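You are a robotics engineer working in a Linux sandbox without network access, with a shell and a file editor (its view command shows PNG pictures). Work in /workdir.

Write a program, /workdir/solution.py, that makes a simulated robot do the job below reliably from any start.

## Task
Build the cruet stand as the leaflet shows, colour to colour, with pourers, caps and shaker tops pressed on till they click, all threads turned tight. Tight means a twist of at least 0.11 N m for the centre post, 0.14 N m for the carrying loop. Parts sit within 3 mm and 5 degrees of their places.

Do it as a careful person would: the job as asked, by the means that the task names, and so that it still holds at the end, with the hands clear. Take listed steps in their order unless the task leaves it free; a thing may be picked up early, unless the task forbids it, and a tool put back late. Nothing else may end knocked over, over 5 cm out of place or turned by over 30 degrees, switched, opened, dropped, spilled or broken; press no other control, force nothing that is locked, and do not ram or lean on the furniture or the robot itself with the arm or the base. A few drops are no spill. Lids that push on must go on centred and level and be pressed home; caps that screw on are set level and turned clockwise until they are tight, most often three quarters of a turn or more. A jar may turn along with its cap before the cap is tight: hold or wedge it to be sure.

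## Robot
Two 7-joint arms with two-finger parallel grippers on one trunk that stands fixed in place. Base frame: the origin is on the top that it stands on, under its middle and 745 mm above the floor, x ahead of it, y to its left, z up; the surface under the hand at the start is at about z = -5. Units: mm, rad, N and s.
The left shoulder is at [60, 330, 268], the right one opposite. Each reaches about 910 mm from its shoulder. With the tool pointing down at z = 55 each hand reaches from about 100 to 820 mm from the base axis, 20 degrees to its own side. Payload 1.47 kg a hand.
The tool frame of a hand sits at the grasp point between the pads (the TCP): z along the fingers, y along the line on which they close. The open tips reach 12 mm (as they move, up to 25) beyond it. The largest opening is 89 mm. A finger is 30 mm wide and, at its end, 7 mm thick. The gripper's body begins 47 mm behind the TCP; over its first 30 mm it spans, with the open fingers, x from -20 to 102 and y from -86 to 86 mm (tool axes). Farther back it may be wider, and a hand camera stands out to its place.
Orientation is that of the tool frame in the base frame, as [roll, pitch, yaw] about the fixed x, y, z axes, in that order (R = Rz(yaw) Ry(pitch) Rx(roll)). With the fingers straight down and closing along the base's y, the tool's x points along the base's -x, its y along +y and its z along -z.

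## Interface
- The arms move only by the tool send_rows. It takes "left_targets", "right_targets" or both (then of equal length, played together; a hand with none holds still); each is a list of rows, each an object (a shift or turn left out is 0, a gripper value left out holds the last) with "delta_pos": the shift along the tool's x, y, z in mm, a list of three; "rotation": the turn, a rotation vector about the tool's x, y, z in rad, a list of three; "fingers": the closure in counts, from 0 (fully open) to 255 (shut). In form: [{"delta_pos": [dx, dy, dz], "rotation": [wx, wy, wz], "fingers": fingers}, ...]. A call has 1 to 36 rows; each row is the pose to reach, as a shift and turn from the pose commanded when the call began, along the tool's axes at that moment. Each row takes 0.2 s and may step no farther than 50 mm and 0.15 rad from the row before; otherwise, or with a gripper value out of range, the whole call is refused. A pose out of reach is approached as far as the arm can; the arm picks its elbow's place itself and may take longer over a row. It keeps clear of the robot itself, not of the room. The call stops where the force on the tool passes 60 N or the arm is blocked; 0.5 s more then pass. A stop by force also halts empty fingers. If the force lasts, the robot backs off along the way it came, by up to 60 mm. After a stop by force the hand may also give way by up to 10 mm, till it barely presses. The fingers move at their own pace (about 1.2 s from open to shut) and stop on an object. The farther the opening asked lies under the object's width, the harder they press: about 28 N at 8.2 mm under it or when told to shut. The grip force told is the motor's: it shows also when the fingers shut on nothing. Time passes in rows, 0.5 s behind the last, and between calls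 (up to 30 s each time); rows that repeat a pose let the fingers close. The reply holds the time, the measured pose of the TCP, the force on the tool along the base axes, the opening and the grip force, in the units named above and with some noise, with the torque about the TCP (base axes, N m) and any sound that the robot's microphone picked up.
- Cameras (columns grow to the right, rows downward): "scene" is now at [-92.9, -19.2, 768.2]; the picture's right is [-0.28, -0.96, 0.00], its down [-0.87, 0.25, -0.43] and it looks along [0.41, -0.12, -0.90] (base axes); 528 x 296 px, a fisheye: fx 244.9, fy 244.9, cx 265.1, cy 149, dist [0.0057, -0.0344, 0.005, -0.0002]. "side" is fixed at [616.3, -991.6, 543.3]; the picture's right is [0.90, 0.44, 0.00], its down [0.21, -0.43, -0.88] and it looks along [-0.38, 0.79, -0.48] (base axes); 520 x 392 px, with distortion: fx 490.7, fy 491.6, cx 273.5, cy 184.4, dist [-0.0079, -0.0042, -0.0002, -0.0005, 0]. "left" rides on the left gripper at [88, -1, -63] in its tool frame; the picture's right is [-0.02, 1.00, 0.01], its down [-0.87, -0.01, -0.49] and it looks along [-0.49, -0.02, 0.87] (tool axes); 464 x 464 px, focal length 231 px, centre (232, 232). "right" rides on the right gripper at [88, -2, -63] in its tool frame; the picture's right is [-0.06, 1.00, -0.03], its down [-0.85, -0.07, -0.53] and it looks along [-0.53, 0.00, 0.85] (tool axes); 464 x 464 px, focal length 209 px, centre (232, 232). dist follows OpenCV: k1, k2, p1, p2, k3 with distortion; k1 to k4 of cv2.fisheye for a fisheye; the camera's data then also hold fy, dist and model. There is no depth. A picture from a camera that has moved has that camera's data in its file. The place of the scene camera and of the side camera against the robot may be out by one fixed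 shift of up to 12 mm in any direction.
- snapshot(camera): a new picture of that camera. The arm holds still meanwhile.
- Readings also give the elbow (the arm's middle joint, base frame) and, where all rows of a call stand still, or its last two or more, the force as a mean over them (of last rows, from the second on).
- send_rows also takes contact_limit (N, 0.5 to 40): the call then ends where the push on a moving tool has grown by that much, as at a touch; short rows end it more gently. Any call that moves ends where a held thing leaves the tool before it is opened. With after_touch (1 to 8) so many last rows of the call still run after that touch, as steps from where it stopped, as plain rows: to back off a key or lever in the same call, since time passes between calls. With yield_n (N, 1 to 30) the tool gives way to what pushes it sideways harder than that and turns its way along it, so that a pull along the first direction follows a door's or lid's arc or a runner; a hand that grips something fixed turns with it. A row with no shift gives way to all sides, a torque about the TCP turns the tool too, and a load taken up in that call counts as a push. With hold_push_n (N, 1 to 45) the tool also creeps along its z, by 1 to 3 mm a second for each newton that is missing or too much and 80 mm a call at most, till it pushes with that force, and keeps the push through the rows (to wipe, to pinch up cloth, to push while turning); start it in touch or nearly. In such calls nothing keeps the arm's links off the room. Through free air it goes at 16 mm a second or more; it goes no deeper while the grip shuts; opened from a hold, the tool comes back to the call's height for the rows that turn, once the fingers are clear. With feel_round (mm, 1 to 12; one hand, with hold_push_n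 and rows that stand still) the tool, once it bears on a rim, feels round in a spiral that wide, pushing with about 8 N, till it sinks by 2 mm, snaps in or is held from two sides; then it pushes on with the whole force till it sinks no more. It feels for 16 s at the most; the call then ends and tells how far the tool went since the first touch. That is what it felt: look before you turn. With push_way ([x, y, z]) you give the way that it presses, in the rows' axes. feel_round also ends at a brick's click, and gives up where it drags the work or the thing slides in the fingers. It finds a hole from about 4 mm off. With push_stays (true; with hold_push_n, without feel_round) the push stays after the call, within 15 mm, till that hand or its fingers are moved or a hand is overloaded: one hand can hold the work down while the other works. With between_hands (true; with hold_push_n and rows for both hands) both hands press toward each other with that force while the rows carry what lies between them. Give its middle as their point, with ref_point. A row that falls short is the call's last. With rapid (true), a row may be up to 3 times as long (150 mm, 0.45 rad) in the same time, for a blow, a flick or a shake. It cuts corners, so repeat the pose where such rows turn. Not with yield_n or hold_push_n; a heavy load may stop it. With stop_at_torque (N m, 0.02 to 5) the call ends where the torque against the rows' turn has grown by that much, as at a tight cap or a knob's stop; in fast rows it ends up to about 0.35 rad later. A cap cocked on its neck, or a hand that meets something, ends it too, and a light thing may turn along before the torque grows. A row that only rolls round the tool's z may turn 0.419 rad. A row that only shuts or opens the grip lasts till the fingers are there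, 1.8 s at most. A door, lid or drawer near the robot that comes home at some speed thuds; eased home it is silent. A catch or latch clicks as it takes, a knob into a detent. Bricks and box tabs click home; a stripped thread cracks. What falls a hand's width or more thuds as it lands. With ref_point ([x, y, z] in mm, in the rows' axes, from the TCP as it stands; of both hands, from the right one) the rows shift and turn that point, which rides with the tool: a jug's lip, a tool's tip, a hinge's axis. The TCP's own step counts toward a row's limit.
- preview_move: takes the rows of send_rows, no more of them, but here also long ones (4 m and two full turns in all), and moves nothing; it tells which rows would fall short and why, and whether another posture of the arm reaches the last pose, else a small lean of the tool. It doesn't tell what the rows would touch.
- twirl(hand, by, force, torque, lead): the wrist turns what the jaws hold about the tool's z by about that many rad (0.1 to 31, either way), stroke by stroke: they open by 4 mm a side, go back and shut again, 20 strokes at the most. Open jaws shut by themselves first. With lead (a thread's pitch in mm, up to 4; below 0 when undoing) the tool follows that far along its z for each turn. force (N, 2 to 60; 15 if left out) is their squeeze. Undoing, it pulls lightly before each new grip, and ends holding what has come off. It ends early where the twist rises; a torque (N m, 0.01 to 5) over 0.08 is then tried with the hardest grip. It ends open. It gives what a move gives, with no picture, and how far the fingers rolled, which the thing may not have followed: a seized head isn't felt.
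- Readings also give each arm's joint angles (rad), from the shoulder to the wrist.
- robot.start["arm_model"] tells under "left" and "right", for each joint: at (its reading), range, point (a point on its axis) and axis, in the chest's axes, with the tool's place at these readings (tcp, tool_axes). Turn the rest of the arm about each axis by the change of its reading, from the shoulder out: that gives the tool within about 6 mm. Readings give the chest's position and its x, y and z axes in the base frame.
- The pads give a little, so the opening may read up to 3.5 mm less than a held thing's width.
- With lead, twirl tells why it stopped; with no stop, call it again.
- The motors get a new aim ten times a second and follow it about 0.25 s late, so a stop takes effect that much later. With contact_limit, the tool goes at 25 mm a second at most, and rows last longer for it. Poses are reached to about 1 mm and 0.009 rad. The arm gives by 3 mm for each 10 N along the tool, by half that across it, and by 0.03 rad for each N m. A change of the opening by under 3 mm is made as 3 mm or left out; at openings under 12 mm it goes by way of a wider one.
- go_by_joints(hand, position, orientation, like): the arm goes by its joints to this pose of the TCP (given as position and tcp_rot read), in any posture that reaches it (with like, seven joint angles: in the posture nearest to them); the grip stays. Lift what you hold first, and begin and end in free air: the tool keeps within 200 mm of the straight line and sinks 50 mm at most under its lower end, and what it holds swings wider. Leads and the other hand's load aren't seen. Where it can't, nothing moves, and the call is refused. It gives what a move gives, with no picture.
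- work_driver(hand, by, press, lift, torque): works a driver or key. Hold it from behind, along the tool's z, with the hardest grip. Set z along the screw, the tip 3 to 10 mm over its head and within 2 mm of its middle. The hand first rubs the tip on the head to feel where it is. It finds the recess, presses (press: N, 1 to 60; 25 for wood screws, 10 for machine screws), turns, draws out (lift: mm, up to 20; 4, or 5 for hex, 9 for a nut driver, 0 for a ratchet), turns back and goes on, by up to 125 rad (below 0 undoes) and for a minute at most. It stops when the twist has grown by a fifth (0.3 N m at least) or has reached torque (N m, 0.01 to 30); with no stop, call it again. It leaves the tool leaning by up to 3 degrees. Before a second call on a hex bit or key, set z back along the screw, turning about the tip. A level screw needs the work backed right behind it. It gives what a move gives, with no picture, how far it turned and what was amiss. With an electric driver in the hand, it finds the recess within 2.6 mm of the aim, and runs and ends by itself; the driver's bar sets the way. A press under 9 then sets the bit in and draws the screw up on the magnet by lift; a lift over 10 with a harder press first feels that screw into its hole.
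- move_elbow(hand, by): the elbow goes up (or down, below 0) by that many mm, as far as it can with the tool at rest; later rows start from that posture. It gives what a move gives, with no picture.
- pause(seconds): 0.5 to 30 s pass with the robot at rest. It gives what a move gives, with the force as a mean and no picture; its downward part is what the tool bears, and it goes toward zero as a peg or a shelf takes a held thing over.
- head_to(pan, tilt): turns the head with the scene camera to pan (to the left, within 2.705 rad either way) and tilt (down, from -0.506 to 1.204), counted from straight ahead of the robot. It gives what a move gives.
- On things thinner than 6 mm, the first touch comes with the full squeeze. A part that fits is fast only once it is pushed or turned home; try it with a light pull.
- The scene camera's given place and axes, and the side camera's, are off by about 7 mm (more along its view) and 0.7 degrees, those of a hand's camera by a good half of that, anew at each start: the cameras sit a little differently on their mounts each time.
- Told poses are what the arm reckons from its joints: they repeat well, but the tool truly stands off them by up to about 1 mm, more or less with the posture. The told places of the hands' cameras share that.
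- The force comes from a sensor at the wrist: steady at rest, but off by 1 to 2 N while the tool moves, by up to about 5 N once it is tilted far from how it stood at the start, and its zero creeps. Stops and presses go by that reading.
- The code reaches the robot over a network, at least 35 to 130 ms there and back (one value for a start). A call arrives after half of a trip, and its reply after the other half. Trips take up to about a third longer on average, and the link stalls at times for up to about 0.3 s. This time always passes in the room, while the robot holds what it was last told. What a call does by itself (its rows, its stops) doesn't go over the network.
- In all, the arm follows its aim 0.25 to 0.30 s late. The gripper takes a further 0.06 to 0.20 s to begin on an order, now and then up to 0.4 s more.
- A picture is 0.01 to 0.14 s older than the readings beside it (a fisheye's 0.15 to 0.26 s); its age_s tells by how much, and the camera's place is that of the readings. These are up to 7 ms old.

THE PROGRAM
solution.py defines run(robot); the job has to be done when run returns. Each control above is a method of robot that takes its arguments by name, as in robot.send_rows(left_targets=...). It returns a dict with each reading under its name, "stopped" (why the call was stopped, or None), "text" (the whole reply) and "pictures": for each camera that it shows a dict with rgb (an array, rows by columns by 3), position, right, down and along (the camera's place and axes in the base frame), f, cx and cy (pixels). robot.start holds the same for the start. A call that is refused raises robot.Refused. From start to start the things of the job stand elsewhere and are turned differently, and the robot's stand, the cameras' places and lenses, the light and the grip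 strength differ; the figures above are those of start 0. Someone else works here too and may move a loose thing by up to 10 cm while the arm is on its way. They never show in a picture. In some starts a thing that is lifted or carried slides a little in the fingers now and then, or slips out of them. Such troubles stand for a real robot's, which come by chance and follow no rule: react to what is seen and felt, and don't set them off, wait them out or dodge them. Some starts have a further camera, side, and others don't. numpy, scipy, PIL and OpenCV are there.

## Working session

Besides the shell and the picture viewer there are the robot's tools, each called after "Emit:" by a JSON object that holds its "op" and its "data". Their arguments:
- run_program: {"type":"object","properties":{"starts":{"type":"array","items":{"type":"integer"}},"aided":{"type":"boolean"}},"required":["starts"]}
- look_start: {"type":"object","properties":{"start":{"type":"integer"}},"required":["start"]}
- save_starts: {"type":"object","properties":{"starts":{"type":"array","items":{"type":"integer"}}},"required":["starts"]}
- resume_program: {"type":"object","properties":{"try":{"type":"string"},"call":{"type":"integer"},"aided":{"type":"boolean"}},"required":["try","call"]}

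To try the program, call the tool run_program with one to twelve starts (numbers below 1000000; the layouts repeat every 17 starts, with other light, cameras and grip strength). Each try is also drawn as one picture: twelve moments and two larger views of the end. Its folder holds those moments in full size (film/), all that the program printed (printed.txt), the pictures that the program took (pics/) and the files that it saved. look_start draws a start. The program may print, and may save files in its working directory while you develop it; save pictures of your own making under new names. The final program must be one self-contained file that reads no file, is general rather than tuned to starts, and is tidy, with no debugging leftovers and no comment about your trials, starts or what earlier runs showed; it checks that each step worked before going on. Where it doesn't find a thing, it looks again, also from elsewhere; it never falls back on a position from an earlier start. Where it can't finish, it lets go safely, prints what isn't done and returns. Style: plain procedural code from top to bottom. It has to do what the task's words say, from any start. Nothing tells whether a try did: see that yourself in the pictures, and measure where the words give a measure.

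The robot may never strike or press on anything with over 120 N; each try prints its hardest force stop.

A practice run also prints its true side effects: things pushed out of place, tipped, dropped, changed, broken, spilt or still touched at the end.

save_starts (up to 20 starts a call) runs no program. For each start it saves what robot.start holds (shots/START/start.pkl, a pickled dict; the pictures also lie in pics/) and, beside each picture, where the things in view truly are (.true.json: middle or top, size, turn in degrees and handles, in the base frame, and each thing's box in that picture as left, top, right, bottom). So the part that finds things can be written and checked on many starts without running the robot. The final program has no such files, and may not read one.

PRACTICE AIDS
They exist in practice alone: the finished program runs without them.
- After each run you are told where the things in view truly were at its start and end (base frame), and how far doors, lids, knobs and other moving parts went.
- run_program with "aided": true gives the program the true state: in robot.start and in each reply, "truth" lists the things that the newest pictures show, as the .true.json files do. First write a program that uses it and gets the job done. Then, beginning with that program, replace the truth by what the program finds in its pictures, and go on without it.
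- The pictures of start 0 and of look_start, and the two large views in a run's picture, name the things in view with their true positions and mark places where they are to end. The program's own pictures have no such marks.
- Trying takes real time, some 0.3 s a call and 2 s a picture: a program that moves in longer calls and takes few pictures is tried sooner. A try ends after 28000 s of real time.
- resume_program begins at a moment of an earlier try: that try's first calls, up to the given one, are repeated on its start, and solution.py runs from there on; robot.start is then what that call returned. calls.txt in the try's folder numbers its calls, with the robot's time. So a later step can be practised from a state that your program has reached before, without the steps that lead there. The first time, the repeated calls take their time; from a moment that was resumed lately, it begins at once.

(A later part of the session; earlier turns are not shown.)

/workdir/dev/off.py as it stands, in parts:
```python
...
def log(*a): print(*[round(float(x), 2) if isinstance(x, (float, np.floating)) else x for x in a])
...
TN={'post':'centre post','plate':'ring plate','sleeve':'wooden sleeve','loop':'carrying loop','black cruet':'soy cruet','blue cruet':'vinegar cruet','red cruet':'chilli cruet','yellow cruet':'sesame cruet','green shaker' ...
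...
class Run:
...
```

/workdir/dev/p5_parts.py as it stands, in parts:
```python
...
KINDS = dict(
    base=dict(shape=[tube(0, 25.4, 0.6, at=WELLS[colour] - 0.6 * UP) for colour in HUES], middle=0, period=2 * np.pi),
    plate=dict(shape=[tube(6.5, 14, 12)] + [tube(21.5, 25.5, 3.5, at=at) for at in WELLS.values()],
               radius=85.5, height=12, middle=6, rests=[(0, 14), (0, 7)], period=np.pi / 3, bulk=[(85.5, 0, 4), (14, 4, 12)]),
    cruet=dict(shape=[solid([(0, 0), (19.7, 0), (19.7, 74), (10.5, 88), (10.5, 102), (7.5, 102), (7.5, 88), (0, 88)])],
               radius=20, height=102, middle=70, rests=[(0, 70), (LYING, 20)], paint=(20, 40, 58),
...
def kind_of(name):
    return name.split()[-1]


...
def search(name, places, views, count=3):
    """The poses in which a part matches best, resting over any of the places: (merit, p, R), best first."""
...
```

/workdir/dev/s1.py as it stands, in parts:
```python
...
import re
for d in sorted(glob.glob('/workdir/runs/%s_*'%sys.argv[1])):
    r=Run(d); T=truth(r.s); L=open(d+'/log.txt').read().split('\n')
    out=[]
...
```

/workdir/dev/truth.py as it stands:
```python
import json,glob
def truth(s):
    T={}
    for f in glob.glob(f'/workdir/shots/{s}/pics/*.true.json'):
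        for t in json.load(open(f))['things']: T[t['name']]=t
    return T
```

Emit:
{"op": "run_program", "data": {"starts": [28,21,33,24,25,18,19,22,27,29], "aided": true}}

```text
start 28: the program ran to its end; ended at 244 s after 164 calls; force stops 0; side effects: none; picture: runs/021_start28/film.png
truly, at the start (base frame, mm): ring plate middle [494.0, 268.0, 16.0], turned 124.0 degrees; wooden sleeve middle [489.0, -122.0, 47.0], turned 66.0 degrees; soy cruet middle [492.0, -366.0, 53.0], turned -55.0 degrees; vinegar cruet middle [537.0, -285.0, 53.0], turned -60.0 degrees; chilli cruet middle [406.0, 473.0, 53.0], turned 114.0 degrees; sesame cruet middle [302.0, -161.0, 53.0], turned -19.0 degrees; pepper shaker middle [417.0, -308.0, 41.0], turned 140.0 degrees; spice shaker middle [464.0, 433.0, 41.0], turned 103.0 degrees; centre post middle [400.0, 181.0, 74.0], turned -122.0 degrees; carrying loop middle [444.0, -185.0, 11.0], turned -171.0 degrees; black pourer middle [219.0, -173.0, 15.0], turned -104.0 degrees; black spout cap middle [223.0, 453.0, 6.0], turned 168.0 degrees; blue pourer middle [189.0, 195.0, 7.0], turned -112.0 degrees; blue spout cap middle [184.0, -341.0, 12.0], turned 124.0 degrees; red pourer middle [369.0, 370.0, 15.0], turned -168.0 degrees; red spout cap middle [198.0, 365.0, 3.0], turned 58.0 degrees
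truly, at the end (base frame, mm): ring plate middle [494.0, 268.0, 16.0], turned 124.0 degrees; wooden sleeve middle [489.0, -122.0, 47.0], turned 66.0 degrees; soy cruet middle [492.0, -366.0, 53.0], turned -55.0 degrees; vinegar cruet middle [537.0, -285.0, 53.0], turned -60.0 degrees; chilli cruet middle [406.0, 473.0, 53.0], turned 114.0 degrees; sesame cruet middle [302.0, -161.0, 53.0], turned -19.0 degrees; pepper shaker middle [417.0, -308.0, 41.0], turned 140.0 degrees; spice shaker middle [464.0, 433.0, 41.0], turned 103.0 degrees; centre post middle [400.0, 181.0, 74.0], turned -122.0 degrees; carrying loop middle [444.0, -185.0, 11.0], turned -171.0 degrees; black pourer middle [219.0, -173.0, 15.0], turned -104.0 degrees; black spout cap middle [223.0, 453.0, 6.0], turned 168.0 degrees; blue pourer middle [189.0, 195.0, 7.0], turned -112.0 degrees; blue spout cap middle [184.0, -341.0, 12.0], turned 124.0 degrees; red pourer middle [369.0, 370.0, 15.0], turned -168.0 degrees; red spout cap middle [198.0, 365.0, 3.0], turned 58.0 degrees

start 21: the program ran to its end; ended at 251 s after 169 calls; force stops 0; side effects: none; picture: runs/021_start21/film.png
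truly, at the start (base frame, mm): ring plate middle [505.0, 198.0, 13.0], turned -100.0 degrees; wooden sleeve middle [512.0, -247.0, 47.0], turned 76.0 degrees; soy cruet middle [519.0, -426.0, 54.0], turned 120.0 degrees; vinegar cruet middle [370.0, 258.0, 54.0], turned -82.0 degrees; chilli cruet middle [319.0, 117.0, 54.0], turned 40.0 degrees; sesame cruet middle [521.0, -606.0, 54.0], turned -12.0 degrees; pepper shaker middle [520.0, -324.0, 42.0], turned 175.0 degrees; spice shaker middle [445.0, -602.0, 42.0], turned -179.0 degrees; centre post middle [379.0, -24.0, 74.0], turned -117.0 degrees; carrying loop middle [493.0, -126.0, 12.0], turned 34.0 degrees; black pourer middle [133.0, -470.0, 7.0], turned 131.0 degrees; black spout cap middle [95.0, 111.0, 4.0], turned -32.0 degrees; blue pourer middle [146.0, -46.0, 7.0], turned 101.0 degrees; blue spout cap middle [195.0, -578.0, 12.0], turned 101.0 degrees; red pourer middle [205.0, -526.0, 15.0], turned 61.0 degrees; red spout cap middle [88.0, 225.0, 4.0], turned -96.0 degrees
truly, at the end (base frame, mm): ring plate middle [505.0, 198.0, 13.0], turned -100.0 degrees; wooden sleeve middle [512.0, -247.0, 47.0], turned 76.0 degrees; soy cruet middle [519.0, -426.0, 54.0], turned 120.0 degrees; vinegar cruet middle [370.0, 258.0, 54.0], turned -82.0 degrees; chilli cruet middle [319.0, 117.0, 54.0], turned 40.0 degrees; sesame cruet middle [521.0, -606.0, 54.0], turned -12.0 degrees; pepper shaker middle [520.0, -324.0, 42.0], turned 175.0 degrees; spice shaker middle [445.0, -602.0, 42.0], turned -179.0 degrees; centre post middle [379.0, -24.0, 74.0], turned -117.0 degrees; carrying loop middle [493.0, -126.0, 12.0], turned 34.0 degrees; black pourer middle [133.0, -470.0, 7.0], turned 131.0 degrees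; black spout cap middle [95.0, 111.0, 4.0], turned -32.0 degrees; blue pourer middle [146.0, -46.0, 7.0], turned 101.0 degrees; blue spout cap middle [195.0, -578.0, 12.0], turned 101.0 degrees; red pourer middle [205.0, -526.0, 15.0], turned 61.0 degrees; red spout cap middle [88.0, 225.0, 4.0], turned -96.0 degrees

start 33: the program ran to its end; ended at 468 s after 306 calls; force stops 1, the hardest at 92 N; side effects: none; picture: runs/021_start33/film.png
truly, at the start (base frame, mm): ring plate middle [461.0, 69.0, 20.0], turned 46.0 degrees; wooden sleeve middle [311.0, -376.0, 51.0], turned 161.0 degrees; soy cruet middle [465.0, -487.0, 57.0], turned 105.0 degrees; vinegar cruet middle [315.0, -526.0, 57.0], turned -11.0 degrees; chilli cruet middle [354.0, 260.0, 57.0], turned 112.0 degrees; sesame cruet middle [317.0, 189.0, 57.0], turned 104.0 degrees; pepper shaker middle [440.0, -427.0, 45.0], turned -27.0 degrees; spice shaker middle [380.0, -485.0, 45.0], turned 44.0 degrees; centre post middle [344.0, -9.0, 78.0], turned 82.0 degrees; carrying loop middle [455.0, -220.0, 15.0], turned 63.0 degrees; black spout cap middle [164.0, 232.0, 7.0], turned 114.0 degrees; blue pourer middle [180.0, 51.0, 19.0], turned -106.0 degrees; blue spout cap middle [73.0, -576.0, 7.0], turned 105.0 degrees; red pourer middle [125.0, -522.0, 19.0], turned 137.0 degrees; red spout cap middle [246.0, -390.0, 16.0], turned -124.0 degrees; yellow pourer middle [121.0, 78.0, 11.0], turned 136.0 degrees
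truly, at the end (base frame, mm): ring plate middle [461.0, 69.0, 20.0], turned 46.0 degrees; wooden sleeve middle [311.0, -376.0, 51.0], turned 161.0 degrees; soy cruet middle [465.0, -487.0, 57.0], turned 105.0 degrees; vinegar cruet middle [315.0, -526.0, 57.0], turned -11.0 degrees; chilli cruet middle [354.0, 260.0, 57.0], turned 112.0 degrees; sesame cruet middle [317.0, 189.0, 57.0], turned 104.0 degrees; pepper shaker middle [440.0, -427.0, 45.0], turned -27.0 degrees; spice shaker middle [380.0, -485.0, 45.0], turned 44.0 degrees; centre post middle [344.0, -9.0, 78.0], turned 82.0 degrees; carrying loop middle [455.0, -220.0, 15.0], turned 63.0 degrees; black pourer middle [188.0, -684.0, 10.0], turned 121.0 degrees; black spout cap middle [164.0, 232.0, 7.0], turned 114.0 degrees; blue pourer middle [180.0, 51.0, 19.0], turned -106.0 degrees; blue spout cap middle [73.0, -576.0, 7.0], turned 105.0 degrees; red pourer middle [125.0, -522.0, 19.0], turned 137.0 degrees; red spout cap middle [246.0, -390.0, 16.0], turned -124.0 degrees

start 24: the program ran to its end; ended at 253 s after 173 calls; force stops 0; side effects: none; picture: runs/021_start24/film.png
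truly, at the start (base frame, mm): ring plate middle [459.0, 323.0, 16.0], turned 24.0 degrees; wooden sleeve middle [354.0, -163.0, 46.0], turned 74.0 degrees; soy cruet middle [421.0, -167.0, 53.0], turned 15.0 degrees; vinegar cruet middle [442.0, 460.0, 53.0], turned 101.0 degrees; chilli cruet middle [500.0, -262.0, 53.0], turned -66.0 degrees; sesame cruet middle [332.0, 348.0, 53.0], turned -50.0 degrees; pepper shaker middle [349.0, -357.0, 41.0], turned 137.0 degrees; spice shaker middle [388.0, -231.0, 41.0], turned 63.0 degrees; centre post middle [353.0, 189.0, 73.0], turned -173.0 degrees; carrying loop middle [460.0, 118.0, 11.0], turned -79.0 degrees; black pourer middle [189.0, -326.0, 14.0], turned -131.0 degrees; black spout cap middle [253.0, 406.0, 11.0], turned -98.0 degrees; blue pourer middle [87.0, 223.0, 6.0], turned 74.0 degrees; blue spout cap middle [102.0, -215.0, 3.0], turned -90.0 degrees; red pourer middle [210.0, -392.0, 14.0], turned -150.0 degrees; red spout cap middle [211.0, 386.0, 11.0], turned 112.0 degrees
truly, at the end (base frame, mm): ring plate middle [459.0, 323.0, 16.0], turned 24.0 degrees; wooden sleeve middle [354.0, -163.0, 46.0], turned 74.0 degrees; soy cruet middle [421.0, -167.0, 53.0], turned 15.0 degrees; vinegar cruet middle [442.0, 460.0, 53.0], turned 101.0 degrees; chilli cruet middle [500.0, -262.0, 53.0], turned -66.0 degrees; sesame cruet middle [332.0, 348.0, 53.0], turned -50.0 degrees; pepper shaker middle [349.0, -357.0, 41.0], turned 137.0 degrees; spice shaker middle [388.0, -231.0, 41.0], turned 63.0 degrees; centre post middle [353.0, 189.0, 73.0], turned -173.0 degrees; carrying loop middle [460.0, 118.0, 11.0], turned -79.0 degrees; black pourer middle [189.0, -326.0, 14.0], turned -131.0 degrees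; black spout cap middle [253.0, 406.0, 11.0], turned -98.0 degrees; blue pourer middle [87.0, 223.0, 6.0], turned 74.0 degrees; blue spout cap middle [102.0, -215.0, 3.0], turned -90.0 degrees; red pourer middle [210.0, -392.0, 14.0], turned -150.0 degrees; red spout cap middle [211.0, 386.0, 11.0], turned 112.0 degrees

start 25: the program ran to its end; ended at 461 s after 311 calls; force stops 0; side effects: none; picture: runs/021_start25/film.png
truly, at the start (base frame, mm): ring plate middle [448.0, 137.0, 21.0], turned -117.0 degrees; wooden sleeve middle [443.0, -79.0, 53.0], turned -69.0 degrees; soy cruet middle [363.0, -499.0, 59.0], turned -80.0 degrees; vinegar cruet middle [332.0, -568.0, 59.0], turned 10.0 degrees; chilli cruet middle [281.0, 105.0, 59.0], turned 94.0 degrees; sesame cruet middle [419.0, -623.0, 59.0], turned -41.0 degrees; pepper shaker middle [332.0, 222.0, 47.0], turned 150.0 degrees; spice shaker middle [399.0, -367.0, 47.0], turned -73.0 degrees; centre post middle [315.0, -62.0, 79.0], turned -119.0 degrees; carrying loop middle [304.0, -382.0, 17.0], turned 139.0 degrees; black pourer middle [159.0, -18.0, 20.0], turned 43.0 degrees; black spout cap middle [121.0, 206.0, 17.0], turned -18.0 degrees; blue pourer middle [248.0, -610.0, 20.0], turned 95.0 degrees; blue spout cap middle [182.0, -414.0, 17.0], turned 161.0 degrees; red pourer middle [233.0, -550.0, 20.0], turned -39.0 degrees; red spout cap middle [77.0, 72.0, 9.0], turned 13.0 degrees
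truly, at the end (base frame, mm): ring plate middle [448.0, 137.0, 21.0], turned -117.0 degrees; wooden sleeve middle [443.0, -79.0, 53.0], turned -69.0 degrees; soy cruet middle [363.0, -499.0, 59.0], turned -80.0 degrees; vinegar cruet middle [332.0, -568.0, 59.0], turned 10.0 degrees; chilli cruet middle [281.0, 105.0, 59.0], turned 94.0 degrees; sesame cruet middle [419.0, -623.0, 59.0], turned -41.0 degrees; pepper shaker middle [332.0, 222.0, 47.0], turned 150.0 degrees; spice shaker middle [399.0, -367.0, 47.0], turned -73.0 degrees; centre post middle [315.0, -62.0, 79.0], turned -119.0 degrees; carrying loop middle [304.0, -382.0, 17.0], turned 139.0 degrees; black pourer middle [159.0, -18.0, 20.0], turned 43.0 degrees; black spout cap middle [121.0, 206.0, 17.0], turned -18.0 degrees; blue pourer middle [248.0, -610.0, 20.0], turned 95.0 degrees; blue spout cap middle [182.0, -414.0, 17.0], turned 161.0 degrees; red pourer middle [233.0, -550.0, 20.0], turned -39.0 degrees; red spout cap middle [77.0, 72.0, 9.0], turned 13.0 degrees

start 18: the program ran to its end; ended at 232 s after 158 calls; force stops 0; side effects: none; picture: runs/021_start18/film.png
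truly, at the start (base frame, mm): ring plate middle [411.0, 450.0, 22.0], turned 7.0 degrees; wooden sleeve middle [466.0, 231.0, 53.0], turned 23.0 degrees; soy cruet middle [453.0, 12.0, 59.0], turned -119.0 degrees; vinegar cruet middle [400.0, -219.0, 59.0], turned -67.0 degrees; chilli cruet middle [308.0, 580.0, 59.0], turned 102.0 degrees; sesame cruet middle [472.0, -102.0, 59.0], turned -170.0 degrees; pepper shaker middle [387.0, 588.0, 47.0], turned 92.0 degrees; spice shaker middle [549.0, -195.0, 47.0], turned -142.0 degrees; centre post middle [368.0, 298.0, 79.0], turned 37.0 degrees; carrying loop middle [457.0, 122.0, 17.0], turned -136.0 degrees; black pourer middle [235.0, -190.0, 20.0], turned -16.0 degrees; black spout cap middle [117.0, 550.0, 9.0], turned -159.0 degrees; blue pourer middle [140.0, 171.0, 12.0], turned -82.0 degrees; blue spout cap middle [222.0, -126.0, 17.0], turned -83.0 degrees; red pourer middle [97.0, -152.0, 12.0], turned 121.0 degrees; red spout cap middle [105.0, 484.0, 9.0], turned -19.0 degrees
truly, at the end (base frame, mm): ring plate middle [411.0, 450.0, 22.0], turned 7.0 degrees; wooden sleeve middle [466.0, 231.0, 53.0], turned 23.0 degrees; soy cruet middle [453.0, 12.0, 59.0], turned -119.0 degrees; vinegar cruet middle [400.0, -219.0, 59.0], turned -67.0 degrees; chilli cruet middle [308.0, 580.0, 59.0], turned 102.0 degrees; sesame cruet middle [472.0, -102.0, 59.0], turned -170.0 degrees; pepper shaker middle [387.0, 588.0, 47.0], turned 92.0 degrees; spice shaker middle [549.0, -195.0, 47.0], turned -142.0 degrees; centre post middle [368.0, 298.0, 79.0], turned 37.0 degrees; carrying loop middle [457.0, 122.0, 17.0], turned -136.0 degrees; black pourer middle [235.0, -190.0, 20.0], turned -16.0 degrees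; black spout cap middle [117.0, 550.0, 9.0], turned -159.0 degrees; blue pourer middle [140.0, 171.0, 12.0], turned -82.0 degrees; blue spout cap middle [222.0, -126.0, 17.0], turned -83.0 degrees; red pourer middle [97.0, -152.0, 12.0], turned 121.0 degrees; red spout cap middle [29.0, 501.0, 9.0], turned 12.0 degrees

start 19: the program ran to its end; ended at 292 s after 197 calls; force stops 0; side effects: none; picture: runs/021_start19/film.png
truly, at the start (base frame, mm): ring plate middle [539.0, 369.0, 18.0], turned -57.0 degrees; wooden sleeve middle [524.0, 188.0, 48.0], turned -24.0 degrees; soy cruet middle [477.0, -72.0, 55.0], turned -93.0 degrees; vinegar cruet middle [391.0, -158.0, 55.0], turned 145.0 degrees; chilli cruet middle [347.0, -254.0, 55.0], turned 11.0 degrees; sesame cruet middle [412.0, 512.0, 55.0], turned -6.0 degrees; pepper shaker middle [552.0, 497.0, 43.0], turned 133.0 degrees; spice shaker middle [508.0, -267.0, 43.0], turned -30.0 degrees; centre post middle [440.0, 283.0, 75.0], turned -24.0 degrees; carrying loop middle [518.0, 102.0, 13.0], turned -20.0 degrees; black pourer middle [198.0, -150.0, 16.0], turned -8.0 degrees; black spout cap middle [239.0, -14.0, 13.0], turned 30.0 degrees; blue pourer middle [200.0, 372.0, 8.0], turned 134.0 degrees; blue spout cap middle [127.0, -99.0, 5.0], turned 162.0 degrees; red pourer middle [259.0, -197.0, 17.0], turned -22.0 degrees; red spout cap middle [155.0, 450.0, 5.0], turned 163.0 degrees
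truly, at the end (base frame, mm): ring plate middle [539.0, 369.0, 18.0], turned -57.0 degrees; wooden sleeve middle [524.0, 188.0, 48.0], turned -24.0 degrees; soy cruet middle [477.0, -72.0, 55.0], turned -93.0 degrees; vinegar cruet middle [391.0, -158.0, 55.0], turned 145.0 degrees; chilli cruet middle [347.0, -254.0, 55.0], turned 11.0 degrees; sesame cruet middle [412.0, 512.0, 55.0], turned -6.0 degrees; pepper shaker middle [552.0, 497.0, 43.0], turned 133.0 degrees; spice shaker middle [508.0, -267.0, 43.0], turned -30.0 degrees; centre post middle [440.0, 283.0, 75.0], turned -24.0 degrees; carrying loop middle [518.0, 102.0, 13.0], turned -20.0 degrees; black pourer middle [254.0, -231.0, 16.0], turned -165.0 degrees; black spout cap middle [239.0, -14.0, 13.0], turned 30.0 degrees; blue pourer middle [200.0, 372.0, 8.0], turned 134.0 degrees; blue spout cap middle [127.0, -99.0, 5.0], turned 162.0 degrees; red pourer middle [260.0, -195.0, 16.0], turned 52.0 degrees; red spout cap middle [155.0, 450.0, 5.0], turned 163.0 degrees

start 22: the program ran to its end; ended at 309 s after 200 calls; force stops 0; side effects: none; picture: runs/021_start22/film.png
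truly, at the start (base frame, mm): ring plate middle [521.0, 523.0, 8.0], turned 145.0 degrees; wooden sleeve middle [524.0, 183.0, 43.0], turned -19.0 degrees; soy cruet middle [463.0, -35.0, 49.0], turned -61.0 degrees; vinegar cruet middle [397.0, 594.0, 49.0], turned -64.0 degrees; chilli cruet middle [356.0, -241.0, 49.0], turned -68.0 degrees; sesame cruet middle [457.0, -287.0, 49.0], turned 74.0 degrees; pepper shaker middle [354.0, 541.0, 37.0], turned -158.0 degrees; spice shaker middle [540.0, -237.0, 37.0], turned -15.0 degrees; centre post middle [397.0, 324.0, 70.0], turned -78.0 degrees; carrying loop middle [505.0, 235.0, 7.0], turned -106.0 degrees; black pourer middle [313.0, 334.0, 11.0], turned 64.0 degrees; black spout cap middle [202.0, -172.0, 8.0], turned -144.0 degrees; blue pourer middle [203.0, -231.0, 11.0], turned 162.0 degrees; blue spout cap middle [284.0, 495.0, 8.0], turned -144.0 degrees; red pourer middle [57.0, -109.0, 3.0], turned -145.0 degrees; red spout cap middle [135.0, 468.0, 0.0], turned 77.0 degrees
truly, at the end (base frame, mm): ring plate middle [521.0, 523.0, 8.0], turned 145.0 degrees; wooden sleeve middle [524.0, 183.0, 43.0], turned -19.0 degrees; soy cruet middle [463.0, -35.0, 49.0], turned -61.0 degrees; vinegar cruet middle [397.0, 594.0, 49.0], turned -64.0 degrees; chilli cruet middle [356.0, -241.0, 49.0], turned -68.0 degrees; sesame cruet middle [457.0, -287.0, 49.0], turned 74.0 degrees; pepper shaker middle [354.0, 541.0, 37.0], turned -158.0 degrees; spice shaker middle [540.0, -237.0, 37.0], turned -15.0 degrees; centre post middle [397.0, 324.0, 70.0], turned -78.0 degrees; carrying loop middle [505.0, 235.0, 7.0], turned -106.0 degrees; black pourer middle [313.0, 334.0, 11.0], turned 64.0 degrees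; black spout cap middle [202.0, -172.0, 8.0], turned -144.0 degrees; blue pourer middle [203.0, -231.0, 11.0], turned 162.0 degrees; blue spout cap middle [284.0, 495.0, 8.0], turned -144.0 degrees; red pourer middle [-27.0, -114.0, 3.0], turned -175.0 degrees; red spout cap middle [135.0, 468.0, 0.0], turned 77.0 degrees

start 27: the program ran to its end; ended at 271 s after 183 calls; force stops 0; side effects: none; picture: runs/021_start27/film.png
truly, at the start (base frame, mm): ring plate middle [449.0, 74.0, 17.0], turned 111.0 degrees; wooden sleeve middle [508.0, -188.0, 48.0], turned -56.0 degrees; soy cruet middle [380.0, -565.0, 54.0], turned -11.0 degrees; vinegar cruet middle [564.0, -590.0, 54.0], turned 141.0 degrees; chilli cruet middle [321.0, 174.0, 54.0], turned -93.0 degrees; sesame cruet middle [668.0, -429.0, 15.0], turned -83.0 degrees; pepper shaker middle [461.0, -378.0, 42.0], turned 100.0 degrees; spice shaker middle [439.0, 239.0, 42.0], turned 138.0 degrees; centre post middle [384.0, -31.0, 74.0], turned 97.0 degrees; carrying loop middle [348.0, -375.0, 12.0], turned 39.0 degrees; black pourer middle [216.0, 5.0, 15.0], turned 156.0 degrees; black spout cap middle [208.0, 124.0, 12.0], turned -179.0 degrees; blue pourer middle [241.0, -453.0, 15.0], turned 81.0 degrees; blue spout cap middle [260.0, 93.0, 12.0], turned 129.0 degrees; red pourer middle [242.0, -605.0, 15.0], turned -35.0 degrees; red spout cap middle [312.0, -561.0, 12.0], turned 162.0 degrees
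truly, at the end (base frame, mm): ring plate middle [449.0, 74.0, 17.0], turned 111.0 degrees; wooden sleeve middle [508.0, -188.0, 48.0], turned -56.0 degrees; soy cruet middle [380.0, -565.0, 54.0], turned -11.0 degrees; vinegar cruet middle [564.0, -590.0, 54.0], turned 141.0 degrees; chilli cruet middle [321.0, 174.0, 54.0], turned -93.0 degrees; sesame cruet middle [668.0, -429.0, 15.0], turned -83.0 degrees; pepper shaker middle [461.0, -378.0, 42.0], turned 100.0 degrees; spice shaker middle [439.0, 239.0, 42.0], turned 138.0 degrees; centre post middle [384.0, -31.0, 74.0], turned 97.0 degrees; carrying loop middle [348.0, -375.0, 12.0], turned 39.0 degrees; black pourer middle [216.0, 5.0, 15.0], turned 156.0 degrees; black spout cap middle [208.0, 124.0, 12.0], turned -179.0 degrees; blue pourer middle [241.0, -453.0, 15.0], turned 81.0 degrees; blue spout cap middle [260.0, 93.0, 12.0], turned 129.0 degrees; red pourer middle [242.0, -605.0, 15.0], turned -35.0 degrees; red spout cap middle [345.0, -470.0, 12.0], turned -41.0 degrees

start 29: the program ran to its end; ended at 272 s after 179 calls; force stops 0; side effects: none; picture: runs/021_start29/film.png
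truly, at the start (base frame, mm): ring plate middle [457.0, 140.0, 14.0], turned -156.0 degrees; wooden sleeve middle [480.0, -91.0, 45.0], turned -35.0 degrees; soy cruet middle [360.0, 393.0, 12.0], turned 6.0 degrees; vinegar cruet middle [668.0, -430.0, 12.0], turned 94.0 degrees; chilli cruet middle [435.0, 252.0, 51.0], turned -126.0 degrees; sesame cruet middle [488.0, -565.0, 51.0], turned -157.0 degrees; pepper shaker middle [538.0, -323.0, 39.0], turned -154.0 degrees; spice shaker middle [491.0, -470.0, 39.0], turned -3.0 degrees; centre post middle [371.0, 30.0, 72.0], turned 153.0 degrees; carrying loop middle [508.0, -251.0, 9.0], turned 16.0 degrees; black pourer middle [116.0, -515.0, 5.0], turned -64.0 degrees; black spout cap middle [117.0, 169.0, 2.0], turned -76.0 degrees; blue pourer middle [119.0, 23.0, 5.0], turned -73.0 degrees; blue spout cap middle [332.0, -448.0, 10.0], turned -11.0 degrees; red pourer middle [167.0, -581.0, 5.0], turned 166.0 degrees; red spout cap middle [211.0, 189.0, 10.0], turned -50.0 degrees
truly, at the end (base frame, mm): ring plate middle [457.0, 140.0, 14.0], turned -156.0 degrees; wooden sleeve middle [480.0, -91.0, 45.0], turned -35.0 degrees; soy cruet middle [360.0, 393.0, 12.0], turned 6.0 degrees; vinegar cruet middle [668.0, -430.0, 12.0], turned 94.0 degrees; chilli cruet middle [435.0, 252.0, 51.0], turned -126.0 degrees; sesame cruet middle [488.0, -565.0, 51.0], turned -157.0 degrees; pepper shaker middle [538.0, -323.0, 39.0], turned -154.0 degrees; spice shaker middle [491.0, -470.0, 39.0], turned -3.0 degrees; centre post middle [371.0, 30.0, 72.0], turned 153.0 degrees; carrying loop middle [508.0, -251.0, 9.0], turned 16.0 degrees; black pourer middle [116.0, -515.0, 5.0], turned -64.0 degrees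; black spout cap middle [117.0, 169.0, 2.0], turned -76.0 degrees; blue pourer middle [119.0, 23.0, 5.0], turned -73.0 degrees; blue spout cap middle [332.0, -448.0, 10.0], turned -11.0 degrees; red pourer middle [167.0, -581.0, 5.0], turned 166.0 degrees; red spout cap middle [211.0, 189.0, 10.0], turned -50.0 degrees
```

```bash
cd /workdir/dev
for s in 33 25; do echo == $s; ./lg ../runs/021_start$s | grep "LOST\|again\|stopped\|no route\|refused\|out of reach" | cut -c1-230 | head -24; done; for s in 28 21 24 18 19 22 27 29; do echo == $s $(./lg ../runs/021_start$s | grep "LOST\|stopped\|no route\|refused\|out of reach" | cut -c1-50); done
```

```text
== 33
170 no route right [0.07 -0.56 -0.01 2.68 -0.31 1.23 -0.84] [1.68 -0.38 0.52 2.86 0.18 1.38 -0.11]
175 no route right [-1.97 -0.65 -1.5 2.77 -0.68 1.38 -2.72] [1.68 -0.38 0.52 2.86 0.18 1.38 -0.11]
175 no route right [-1.97 -0.65 -1.5 2.77 -0.68 1.38 -2.72] [2.03 -0.39 0.54 2.87 0.09 1.36 -0.21]
188 no route right [2.29 -0.84 -1.66 2.65 -0.41 1.48 -2.35] [2.18 -0.56 0.36 2.8 0.09 1.42 -0.22]
193 again black pourer [8.76 -274.65 -0.41] 0.26 [119.56 -272.18 11.89]
193 no route right [1.7 -0.89 0.4 2.77 0.24 1.58 -0.23] [1.12 -0.35 -0.12 2.88 -0.06 1.37 0.01]
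193 no route right [1.7 -0.89 0.4 2.77 0.24 1.58 -0.23] [1.11 -0.28 -0.1 2.75 -0.05 1.42 -0.]
193 no route right [1.7 -0.89 0.4 2.77 0.24 1.58 -0.23] [0.75 -0.29 -0.14 2.76 0.03 1.42 0.09]
193 refused right [1.49 -0.45 0.26 1.9 0.1 1.53 -0.21] [1.7 -0.89 0.4 2.77 0.24 1.58 -0.23] it found no way there; nothing moved
193 no route right [1.7 -0.89 0.4 2.77 0.24 1.58 -0.23] [1.12 -0.55 -0.11 2.75 -0.06 1.48 0.02]
201 again black pourer [8.76 -274.65 -0.41] 0.16 [110.08 -359.1 11.89]
213 again black pourer [85.79 -183.42 7.58] 0.25 [119.98 -280.56 11.89]
220 again black pourer [85.79 -183.42 7.58] 0.16 [97.79 -270.42 -0.41]
229 again black pourer [63.73 -402.31 7.58] 0.14 [6.73 -387.31 11.89]
229 again black pourer [63.73 -402.31 7.58] 0.11 [177.73 -438.31 7.59]
237 again black pourer [304.68 -205.47 7.59] 0.23 [127.68 -280.47 -0.41]
243 again black pourer [304.68 -205.47 7.59] 0.15 [469.68 -28.47 7.59]
251 again black pourer [282.63 -424.36 7.6] 0.13 [400.78 -578.33 19.89]
251 again black pourer [282.63 -424.36 7.6] 0.13 [144.63 -523.36 7.59]
256 no route left [0.79 -0.52 0.47 2.67 0.43 1.04 0.96] [2.05 -0.35 0.66 2.8 -0.6 1.25 2.49]
265 again black pourer [107.84 35.48 7.57] 0.16 [224.84 20.48 7.59]
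265 again black pourer [107.84 35.48 7.57] 0.13 [224.84 83.48 7.59]
276 again black pourer [41.68 -621.2 7.59] 0.15 [207.87 -674.06 11.89]
276 again black pourer [41.68 -621.2 7.59] 0.14 [164.68 -507.2 7.59]
== 25
55 . left [213.9 246.3 210.9] e [7.59 -16.73 1.99] F [0. 0. -0.1] T [0.01 0. -0.01] w 88.8 0.1 the left forearm leant on something, up to 41 N hardest press of base, trunk or arm so far: 33 N stopped: the arm was blocked
125 again black pourer [441.63 -620.61 7.98] 0.23 [363.63 -740.61 -0.02]
130 again black pourer [441.63 -620.61 7.98] 0.23 [327.79 -668.39 12.28]
145 again black pourer [537.11 -643.58 7.93] 0.18 [372.11 -748.58 -0.02]
145 again black pourer [537.11 -643.58 7.93] 0.11 [362.43 -793.12 12.28]
155 again black pourer [317.27 -651.75 7.95] 0.21 [211.58 -514.21 20.28]
162 again black pourer [317.27 -651.75 7.95] 0.19 [369.46 -793.89 12.28]
174 again black pourer [528.94 -423.73 7.94] 0.14 [634.1 -315.94 12.28]
174 again black pourer [528.94 -423.73 7.94] 0.09 [389.18 -510.68 20.28]
184 again black pourer [309.09 -431.9 7.96] 0.25 [130.33 -293.95 12.28]
187 again black pourer [309.09 -431.9 7.96] 0.21 [132.09 -380.9 -0.02]
199 again black pourer [97.42 -659.92 7.97] 0.19 [292.21 -687.46 12.28]
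199 again black pourer [97.42 -659.92 7.97] 0.1 [161.21 -642.48 20.28]
206 again black pourer [89.25 -440.08 7.98] 0.17 [21.48 -407.02 12.28]
206 again black pourer [89.25 -440.08 7.98] 0.16 [137.27 -312.34 12.28]
218 again black pourer [520.77 -203.88 7.95] 0.15 [431.93 -358.92 20.28]
218 again black pourer [520.77 -203.88 7.95] 0.11 [634.93 -308.67 12.28]
226 again black pourer [300.92 -212.05 7.97] 0.16 [144.24 -320.51 20.28]
226 again black pourer [300.92 -212.05 7.97] 0.1 [126.92 -269.05 -0.02]
230 no route right [0.26 -0.68 0.21 2.86 0.34 1.48 0.26] [1.27 -0.83 1.63 2.65 0.32 1.43 2.29]
230 no route right [0.26 -0.68 0.21 2.86 0.34 1.48 0.26] [2.37 -0.49 0.36 2.86 -0.16 1.37 2.71]
230 no route right [0.26 -0.68 0.21 2.86 0.34 1.48 0.26] [1.3 -0.86 1.52 2.52 0.26 1.59 2.27]
230 no route right [0.26 -0.68 0.21 2.86 0.34 1.48 0.26] [1.73 -0.29 0.55 2.68 -0.13 1.41 -0.35]
234 again black pourer [81.07 -220.23 7.99] 0.36 [3.07 -274.23 12.28]
== 28
== 21 233 refused left [0.56 -0.67 1.09 2.96 0.63 1.04 2 233 refused left [0.26 -0.67 1.09 2.95 0.7 1.09 2.
== 24 150 refused right [0.04 -0.91 0.99 2.78 -2.43 -1.1 152 refused right [0.3 -0.62 1.07 2.91 -2.43 -0.72 171 no route right [0.77 0.11 0.2 2.52 0.29 1.23 0 195 no route left [0.79 -0.58 0.41 2.95 0.25 1.3 -
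== 18
== 19 203 LOST black cruet True
== 22 166 no route right [0.67 -0.73 0.43 2.87 0.6 1.24 166 no route right [0.67 -0.73 0.43 2.87 0.6 1.24 166 no route right [0.67 -0.73 0.43 2.87 0.6 1.24 179 no route right [2.03 0. 0.69 2.76 -0.69 0.97 2 184 LOST red pourer True 184 no route right [2.24 -0.26 0.39 2.85 -0.65 1.0 184 no route right [2.24 -0.26 0.39 2.85 -0.65 1.0 184 no route right [2.24 -0.26 0.39 2.85 -0.65 1.0 184 no route right [2.24 -0.26 0.39 2.85 -0.65 1.0 184 no route right [2.24 -0.26 0.39 2.85 -0.65 1.0 184 no route right [2.24 -0.26 0.39 2.85 -0.65 1.0 184 no route right [2.24 -0.26 0.39 2.85 -0.65 1.0 184 no route right [2.24 -0.26 0.39 2.85 -0.65 1.0 184 no route right [2.24 -0.26 0.39 2.85 -0.65 1.0 184 no route right [2.24 -0.26 0.39 2.85 -0.65 1.0 184 no route right [2.24 -0.26 0.39 2.85 -0.65 1.0 184 no route right [2.24 -0.26 0.39 2.85 -0.65 1.0 184 no route right [2.24 -0.26 0.39 2.85 -0.65 1.0 184 no route right [2.24 -0.26 0.39 2.85 -0.65 1.0 184 no route right [2.24 -0.26 0.39 2.85 -0.65 1.0 184 no route right [2.24 -0.26 0.39 2.85 -0.65 1.0 184 no route right [2.24 -0.26 0.39 2.85 -0.65 1.0 184 no route right [2.24 -0.26 0.39 2.85 -0.65 1.0 184 no route right [2.24 -0.26 0.39 2.85 -0.65 1.0 184 no route right [2.24 -0.26 0.39 2.85 -0.65 1.0 184 no route right [2.24 -0.26 0.39 2.85 -0.65 1.0 205 LOST black cruet True 208 refused left [0.78 -0.8 -0.15 3.11 0.85 0.91 1
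== 27 154 LOST red cap True
== 29 271 LOST black cruet True
```

```bash
cd /workdir/dev; cat > s2.py <<'EOF'
from off import *
import re,collections
# measured poses against the truth (aided runs)
E=collections.defaultdict(list)
for d in sorted(glob.glob('/workdir/runs/%s_*'%sys.argv[1])):
    r=Run(d)
    for l in open(d+'/log.txt'):
        m=re.search(r'measured ([a-z ]+) ([\d.-]+) ([\d.-]+) ([\d.-]+) \[(.*?)\] \[(.*?)\] \[(.*?)\] \[(.*)\]',l)
        if m:
            name=m[1]; p=np.array(m[5].split(),float); a=np.array(m[6].split(),float); ns=eval(m[8]+','); T={t['name']:t for n in ns for t in r.meta[n]['truth']}
            t=T.get(TN.get(name,name.replace(' cap',' spout cap').replace(' top',' shaker top')))
            if t is None: print(r.s,name,'no truth',m[3],end='; '); continue
            e=p+KINDS[kind_of(name)]['height']/2*a-t['centre']
            if np.linalg.norm(e)>2.5 or float(m[3])<0.4: print(r.s,name,m[3],e.round(1),ns,end='; ')
            if np.linalg.norm(e)<8: E[kind_of(name)].append(np.r_[e,np.degrees(np.arccos(a[2]))-t.get('tilt',0),float(m[3])])
print()
for k in E: e=np.array(E[k]); print(k,len(e),e.mean(0),e.std(0),e[:,4].min())
EOF
python s2.py 021
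```

```text
18 orange top no truth 0.78; 18 yellow cap no truth 0.71; 18 green top no truth 0.7; 18 yellow pourer no truth 0.49; 19 green top no truth 0.7; 19 black cruet 0.23 [-0.4 -0.5  0.6] (40, 41); 19 black cruet 0.25 [-0.3 -0.4  0.8] (45, 46); 19 black cruet 0.23 [-0.2 -0.3  1. ] (50, 51); 19 orange top no truth 0.74; 19 yellow cap no truth 0.64; 19 yellow pourer no truth 0.5; 21 orange top no truth 0.76; 21 yellow cap no truth 0.61; 21 green shaker 0.34 [-0.4  0.6 -1.1] (43, 44); 21 loop 0.57 [-0.7  2.8  1.8] (47, 48); 21 green top no truth 0.73; 21 yellow pourer no truth 0.53; 22 green top no truth 0.71; 22 red pourer 0.02 [75.8 -8.9  0.1] (38, 39); 22 black cruet 0.39 [ 0.3 -0.5  1.7] (48, 49); 22 yellow cap no truth 0.67; 22 loop 0.46 [2.3 1.1 0.3] (55, 56); 22 orange top no truth 0.71; 22 yellow pourer no truth 0.52; 24 orange top no truth 0.77; 24 orange shaker 0.53 [-0.3 -0.6 -2.5] (35, 36); 24 yellow cap no truth 0.7; 24 loop 0.48 [-0.7 -0.2 -2.5] (47, 48); 24 green top no truth 0.8; 24 yellow pourer no truth 0.53; 24 blue cruet 0.52 [-0.6 -0.3 -3. ] (68, 69); 25 black pourer 0.08 [ 292.1 -610.     8.3] (27, 28); 25 black pourer 0.11 [ 207.1 -732.2   -0.2] (32, 33); 25 black pourer 0.08 [ 182.6 -659.6   -0.5] (34, 35); 25 black pourer 0.1 [  59.7 -512.7   -0.6] (42, 43); 25 black pourer 0.2 [ -30.9 -285.4   -8. ] (50, 51); 25 black pourer 0.2 [ -18.  -352.1   -7.3] (52, 53); 25 black pourer 0.04 [-129.6 -252.    -7.5] (69, 70); 25 black pourer 0.19 [-157.4 -285.6   -8.7] (71, 72); 25 yellow cap no truth 0.06; 25 yellow cap no truth 0.04; 25 yellow cap no truth 0.67; 25 orange top no truth 0.71; 25 green top no truth 0.69; 25 yellow pourer no truth 0.6; 25 black cap 0.4 [-3.1 -1.5 -5.6] (121, 122, 123); 25 green shaker 0.27 [-0.   0.2 -1.1] (124, 125); 27 red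 cap 0.13 [-33.5 -91.2   1. ] (31, 32, 33); 27 orange top no truth 0.71; 27 yellow cap no truth 0.75; 27 loop 0.47 [-2.8 -0.7  0.5] (51, 52); 27 green top no truth 0.7; 27 yellow pourer no truth 0.54; 28 orange top no truth 0.7; 28 yellow pourer no truth 0.55; 28 yellow cap no truth 0.72; 28 green top no truth 0.71; 29 green top no truth 0.71; 29 yellow cap no truth 0.73; 29 orange top no truth 0.76; 29 yellow pourer no truth 0.52; 29 black cruet 0.24 [-0.1 -2.4  0.2] (68, 69); 33 green top no truth 0.67; 33 blue cruet 0.54 [-0.2 -0.2  2.7] (30, 31); 33 black cruet 0.56 [0.3 0.1 2.8] (34, 35); 33 green shaker 0.32 [ 0.1 -0.6  0.6] (38, 39); 33 black pourer no truth 0.07; 33 black pourer 0.06 [-99.5 411.7   6.2] (50, 51); 33 black pourer 0.16 [-91.7 414.3  -0. ] (55, 56); 33 black pourer 0.12 [-59.3 407.2   0.4] (63, 64); 33 black pourer no truth 0.11; 33 black pourer 0.13 [101.9 -55.3   9.5] (100, 101); 33 loop 0.5 [-1.8 -2.3  3.4] (105, 106); 33 orange top no truth 0.72; 33 yellow pourer no truth 0.53; 33 yellow cap no truth 0.63; 
cruet 44 [ 0.08 -0.14  0.91  0.    0.5 ] [0.44 0.55 1.04 0.   0.09] 0.23
shaker 21 [ 0.02  0.22 -0.84  0.    0.52] [0.4  0.52 0.71 0.   0.1 ] 0.27
pourer 28 [ 0.04  0.1  -0.17  1.91  0.55] [0.51 0.65 0.55 1.29 0.05] 0.47
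cap 30 [-0.13  0.07  0.18  0.2   0.7 ] [0.78 0.66 1.16 0.6  0.08] 0.4
loop 10 [-0.43 -0.1   0.26  1.63  0.47] [1.35 1.39 1.51 3.08 0.04] 0.41
sleeve 10 [0.08 0.03 0.37 0.   0.76] [0.47 0.5  0.47 0.   0.03] 0.72
post 10 [-0.07  0.14  0.58  0.    0.51] [0.52 0.35 0.49 0.   0.03] 0.45
plate 10 [-0.05  0.09  1.26 -1.1   0.7 ] [0.3  0.64 0.71 1.76 0.03] 0.64
```

```bash
cd /workdir/dev; ./lg ../runs/021_start33 | grep -B4 -A2 "stopped" | cut -c1-250; ./lg ../runs/021_start25 | grep -B3 -A2 "stopped" | cut -c1-110; ./lg ../runs/021_start25 | grep "pale\|leaflet\|calibr\|found.*\(pourer\|cap\)" | cut -c1-130; ./lg ../runs/021_start25 | grep -B14 "LOST black pourer" | grep -v " \. \|snap" | cut -c1-160
```

```text
299 snap 79 right
299 again black pourer [260.57 -643.26 7.61] 0.16 [190.89 -693.8 11.89]
299 again black pourer [260.57 -643.26 7.61] 0.13 [246.73 -710.22 11.89]
302 . right [523.3 -334.7 187.8] e [-0.27 -1.59 -0.99] F [-0.7 0.1 0.3] T [-0.03 -0.08 -0.07] w 88.8 0.1
303 . right [525. -333.8 131.5] e [1.43 -0.69 12.71] F [-1.6 0.3 0.8] T [-0.1 -0.17 -0.13] w 88.8 0.1 stopped: the force on the tool passed its limit at 92 N (the readings are from after the stop)
306 . right [523.5 -252.8 158.7] e [-0.07 -0.9 -0.29] F [0. 0. -0.1] T [0.02 0. -0.01] w 88.8 0.1
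306 snap 80 right
50 . right [291.8 -487.2 449.6] e [0.79 0.87 -0.4] F [-0.1 -0.3 -0.2] T [0.05 -0.01 0.] w 88.8 0.0
52 . left [174.7 12. 208.6] e [0.18 0.15 -0.31] F [0.2 0. 0.2] T [0. 0.01 0.] w 88.8 0.1
52 snap 17 left
55 . left [213.9 246.3 210.9] e [7.59 -16.73 1.99] F [0. 0. -0.1] T [0.01 0. -0.01] w 88.8 0.1 the left forear
56 . left [198.9 293.8 209.2] e [0.77 0.24 0.29] F [-0.1 -0.2 0.] T [0.03 -0.03 0.] w 88.8 0.2 hardest press o
56 snap 18 left
38 calibrated [269.94 -183.13 24.86] 1.88 0.67 [-4.56 -3.31 -4.64 0.81 0.2 -0.46] [-0.44 1.95 7.39 -0.18 -0.47 -0.45]
60 calibrated [269.92 -183.13 24.71] [-4.48 -3.7 -4.51 0.62 0.29 -1.48] [-0.45 1.69 7.4 -0.35 -0.39 -1.01]
60 pale [-94. -614. -6.6] [58. -542. -6.6]
60 leaflet 0
60 found black cap 0.45 [120.42 208.14 23.11] [0. 0. -1.] [(0.44), (0.41)]
60 found blue cap 0.59 [191.93 -418.5 17.61] [-0.88 0.48 0.] [(0.31), (0.25)]
60 found red cap 0.59 [65.47 69.69 9.61] [0.95 0.32 0.] [(0.28), (0.25)]
60 found yellow cap 0.51 [183.12 -629.01 17.61] [0.55 0.84 0.] [(0.44), (0.37)]
60 found black pourer 0.35 [441.63 -620.61 8.11] [0. 0. 1.] [(0.25), (0.23)]
60 found blue pourer 0.26 [241.18 -588.79 20.41] [0.25 -0.97 0.] [(0.18), (0.12)]
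60 found red pourer 0.34 [246.09 -562.16 20.41] [-0.68 0.74 0.] [(0.13), (0.12)]
60 found yellow pourer 0.55 [185.03 70.42 8.11] [0. 0. 1.] [(0.14), (0.13)]
106 calibrated [269.83 -183.19 24.58] [-5.31 -4.89 -4.5 -0.17 0.85 -1.44] [-0.94 1.17 7.62 -0.58 -0.07 -1.07]
251 no route right [2.13 -0.65 1.51 2.79 0.48 1.24 2.49] [1.09 -0.06 0.13 2.18 0.24 1.31 0.6]
251 no route right [2.13 -0.65 1.51 2.79 0.48 1.24 2.49] [0.89 -0.43 0.08 2.76 0.72 0.99 1.03]
251 no route right [2.13 -0.65 1.51 2.79 0.48 1.24 2.49] [0.35 -0.19 0.03 2.44 0.58 1.44 0.66]
251 no route right [2.13 -0.65 1.51 2.79 0.48 1.24 2.49] [0.6 0.27 0.09 1.88 0.43 1.6 0.57]
251 no route right [2.13 -0.65 1.51 2.79 0.48 1.24 2.49] [0.87 0.67 0.14 1.27 0.25 1.87 0.49]
251 no route right [2.13 -0.65 1.51 2.79 0.48 1.24 2.49] [-0.26 -0.58 -0.2 1.9 -0.11 1.81 2.]
251 no route right [2.13 -0.65 1.51 2.79 0.48 1.24 2.49] [-0.26 -0.58 -0.2 1.9 -0.11 1.81 2.]
251 no route right [2.13 -0.65 1.51 2.79 0.48 1.24 2.49] [-0.26 -0.58 -0.2 1.9 -0.11 1.81 2.]
251 no route right [2.13 -0.65 1.51 2.79 0.48 1.24 2.49] [-0.26 -0.58 -0.2 1.9 -0.11 1.81 2.]
251 no route right [2.13 -0.65 1.51 2.79 0.48 1.24 2.49] [-0.26 -0.58 -0.2 1.9 -0.11 1.81 2.]
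251 no route right [2.13 -0.65 1.51 2.79 0.48 1.24 2.49] [-0.26 -0.58 -0.2 1.9 -0.11 1.81 2.]
251 no route right [2.13 -0.65 1.51 2.79 0.48 1.24 2.49] [-0.26 -0.58 -0.2 1.9 -0.11 1.81 2.]
251 no route right [2.13 -0.65 1.51 2.79 0.48 1.24 2.49] [-0.26 -0.58 -0.2 1.9 -0.11 1.81 2.]
251 no route right [2.13 -0.65 1.51 2.79 0.48 1.24 2.49] [-0.26 -0.58 -0.2 1.9 -0.11 1.81 2.]
251 LOST black pourer False
```

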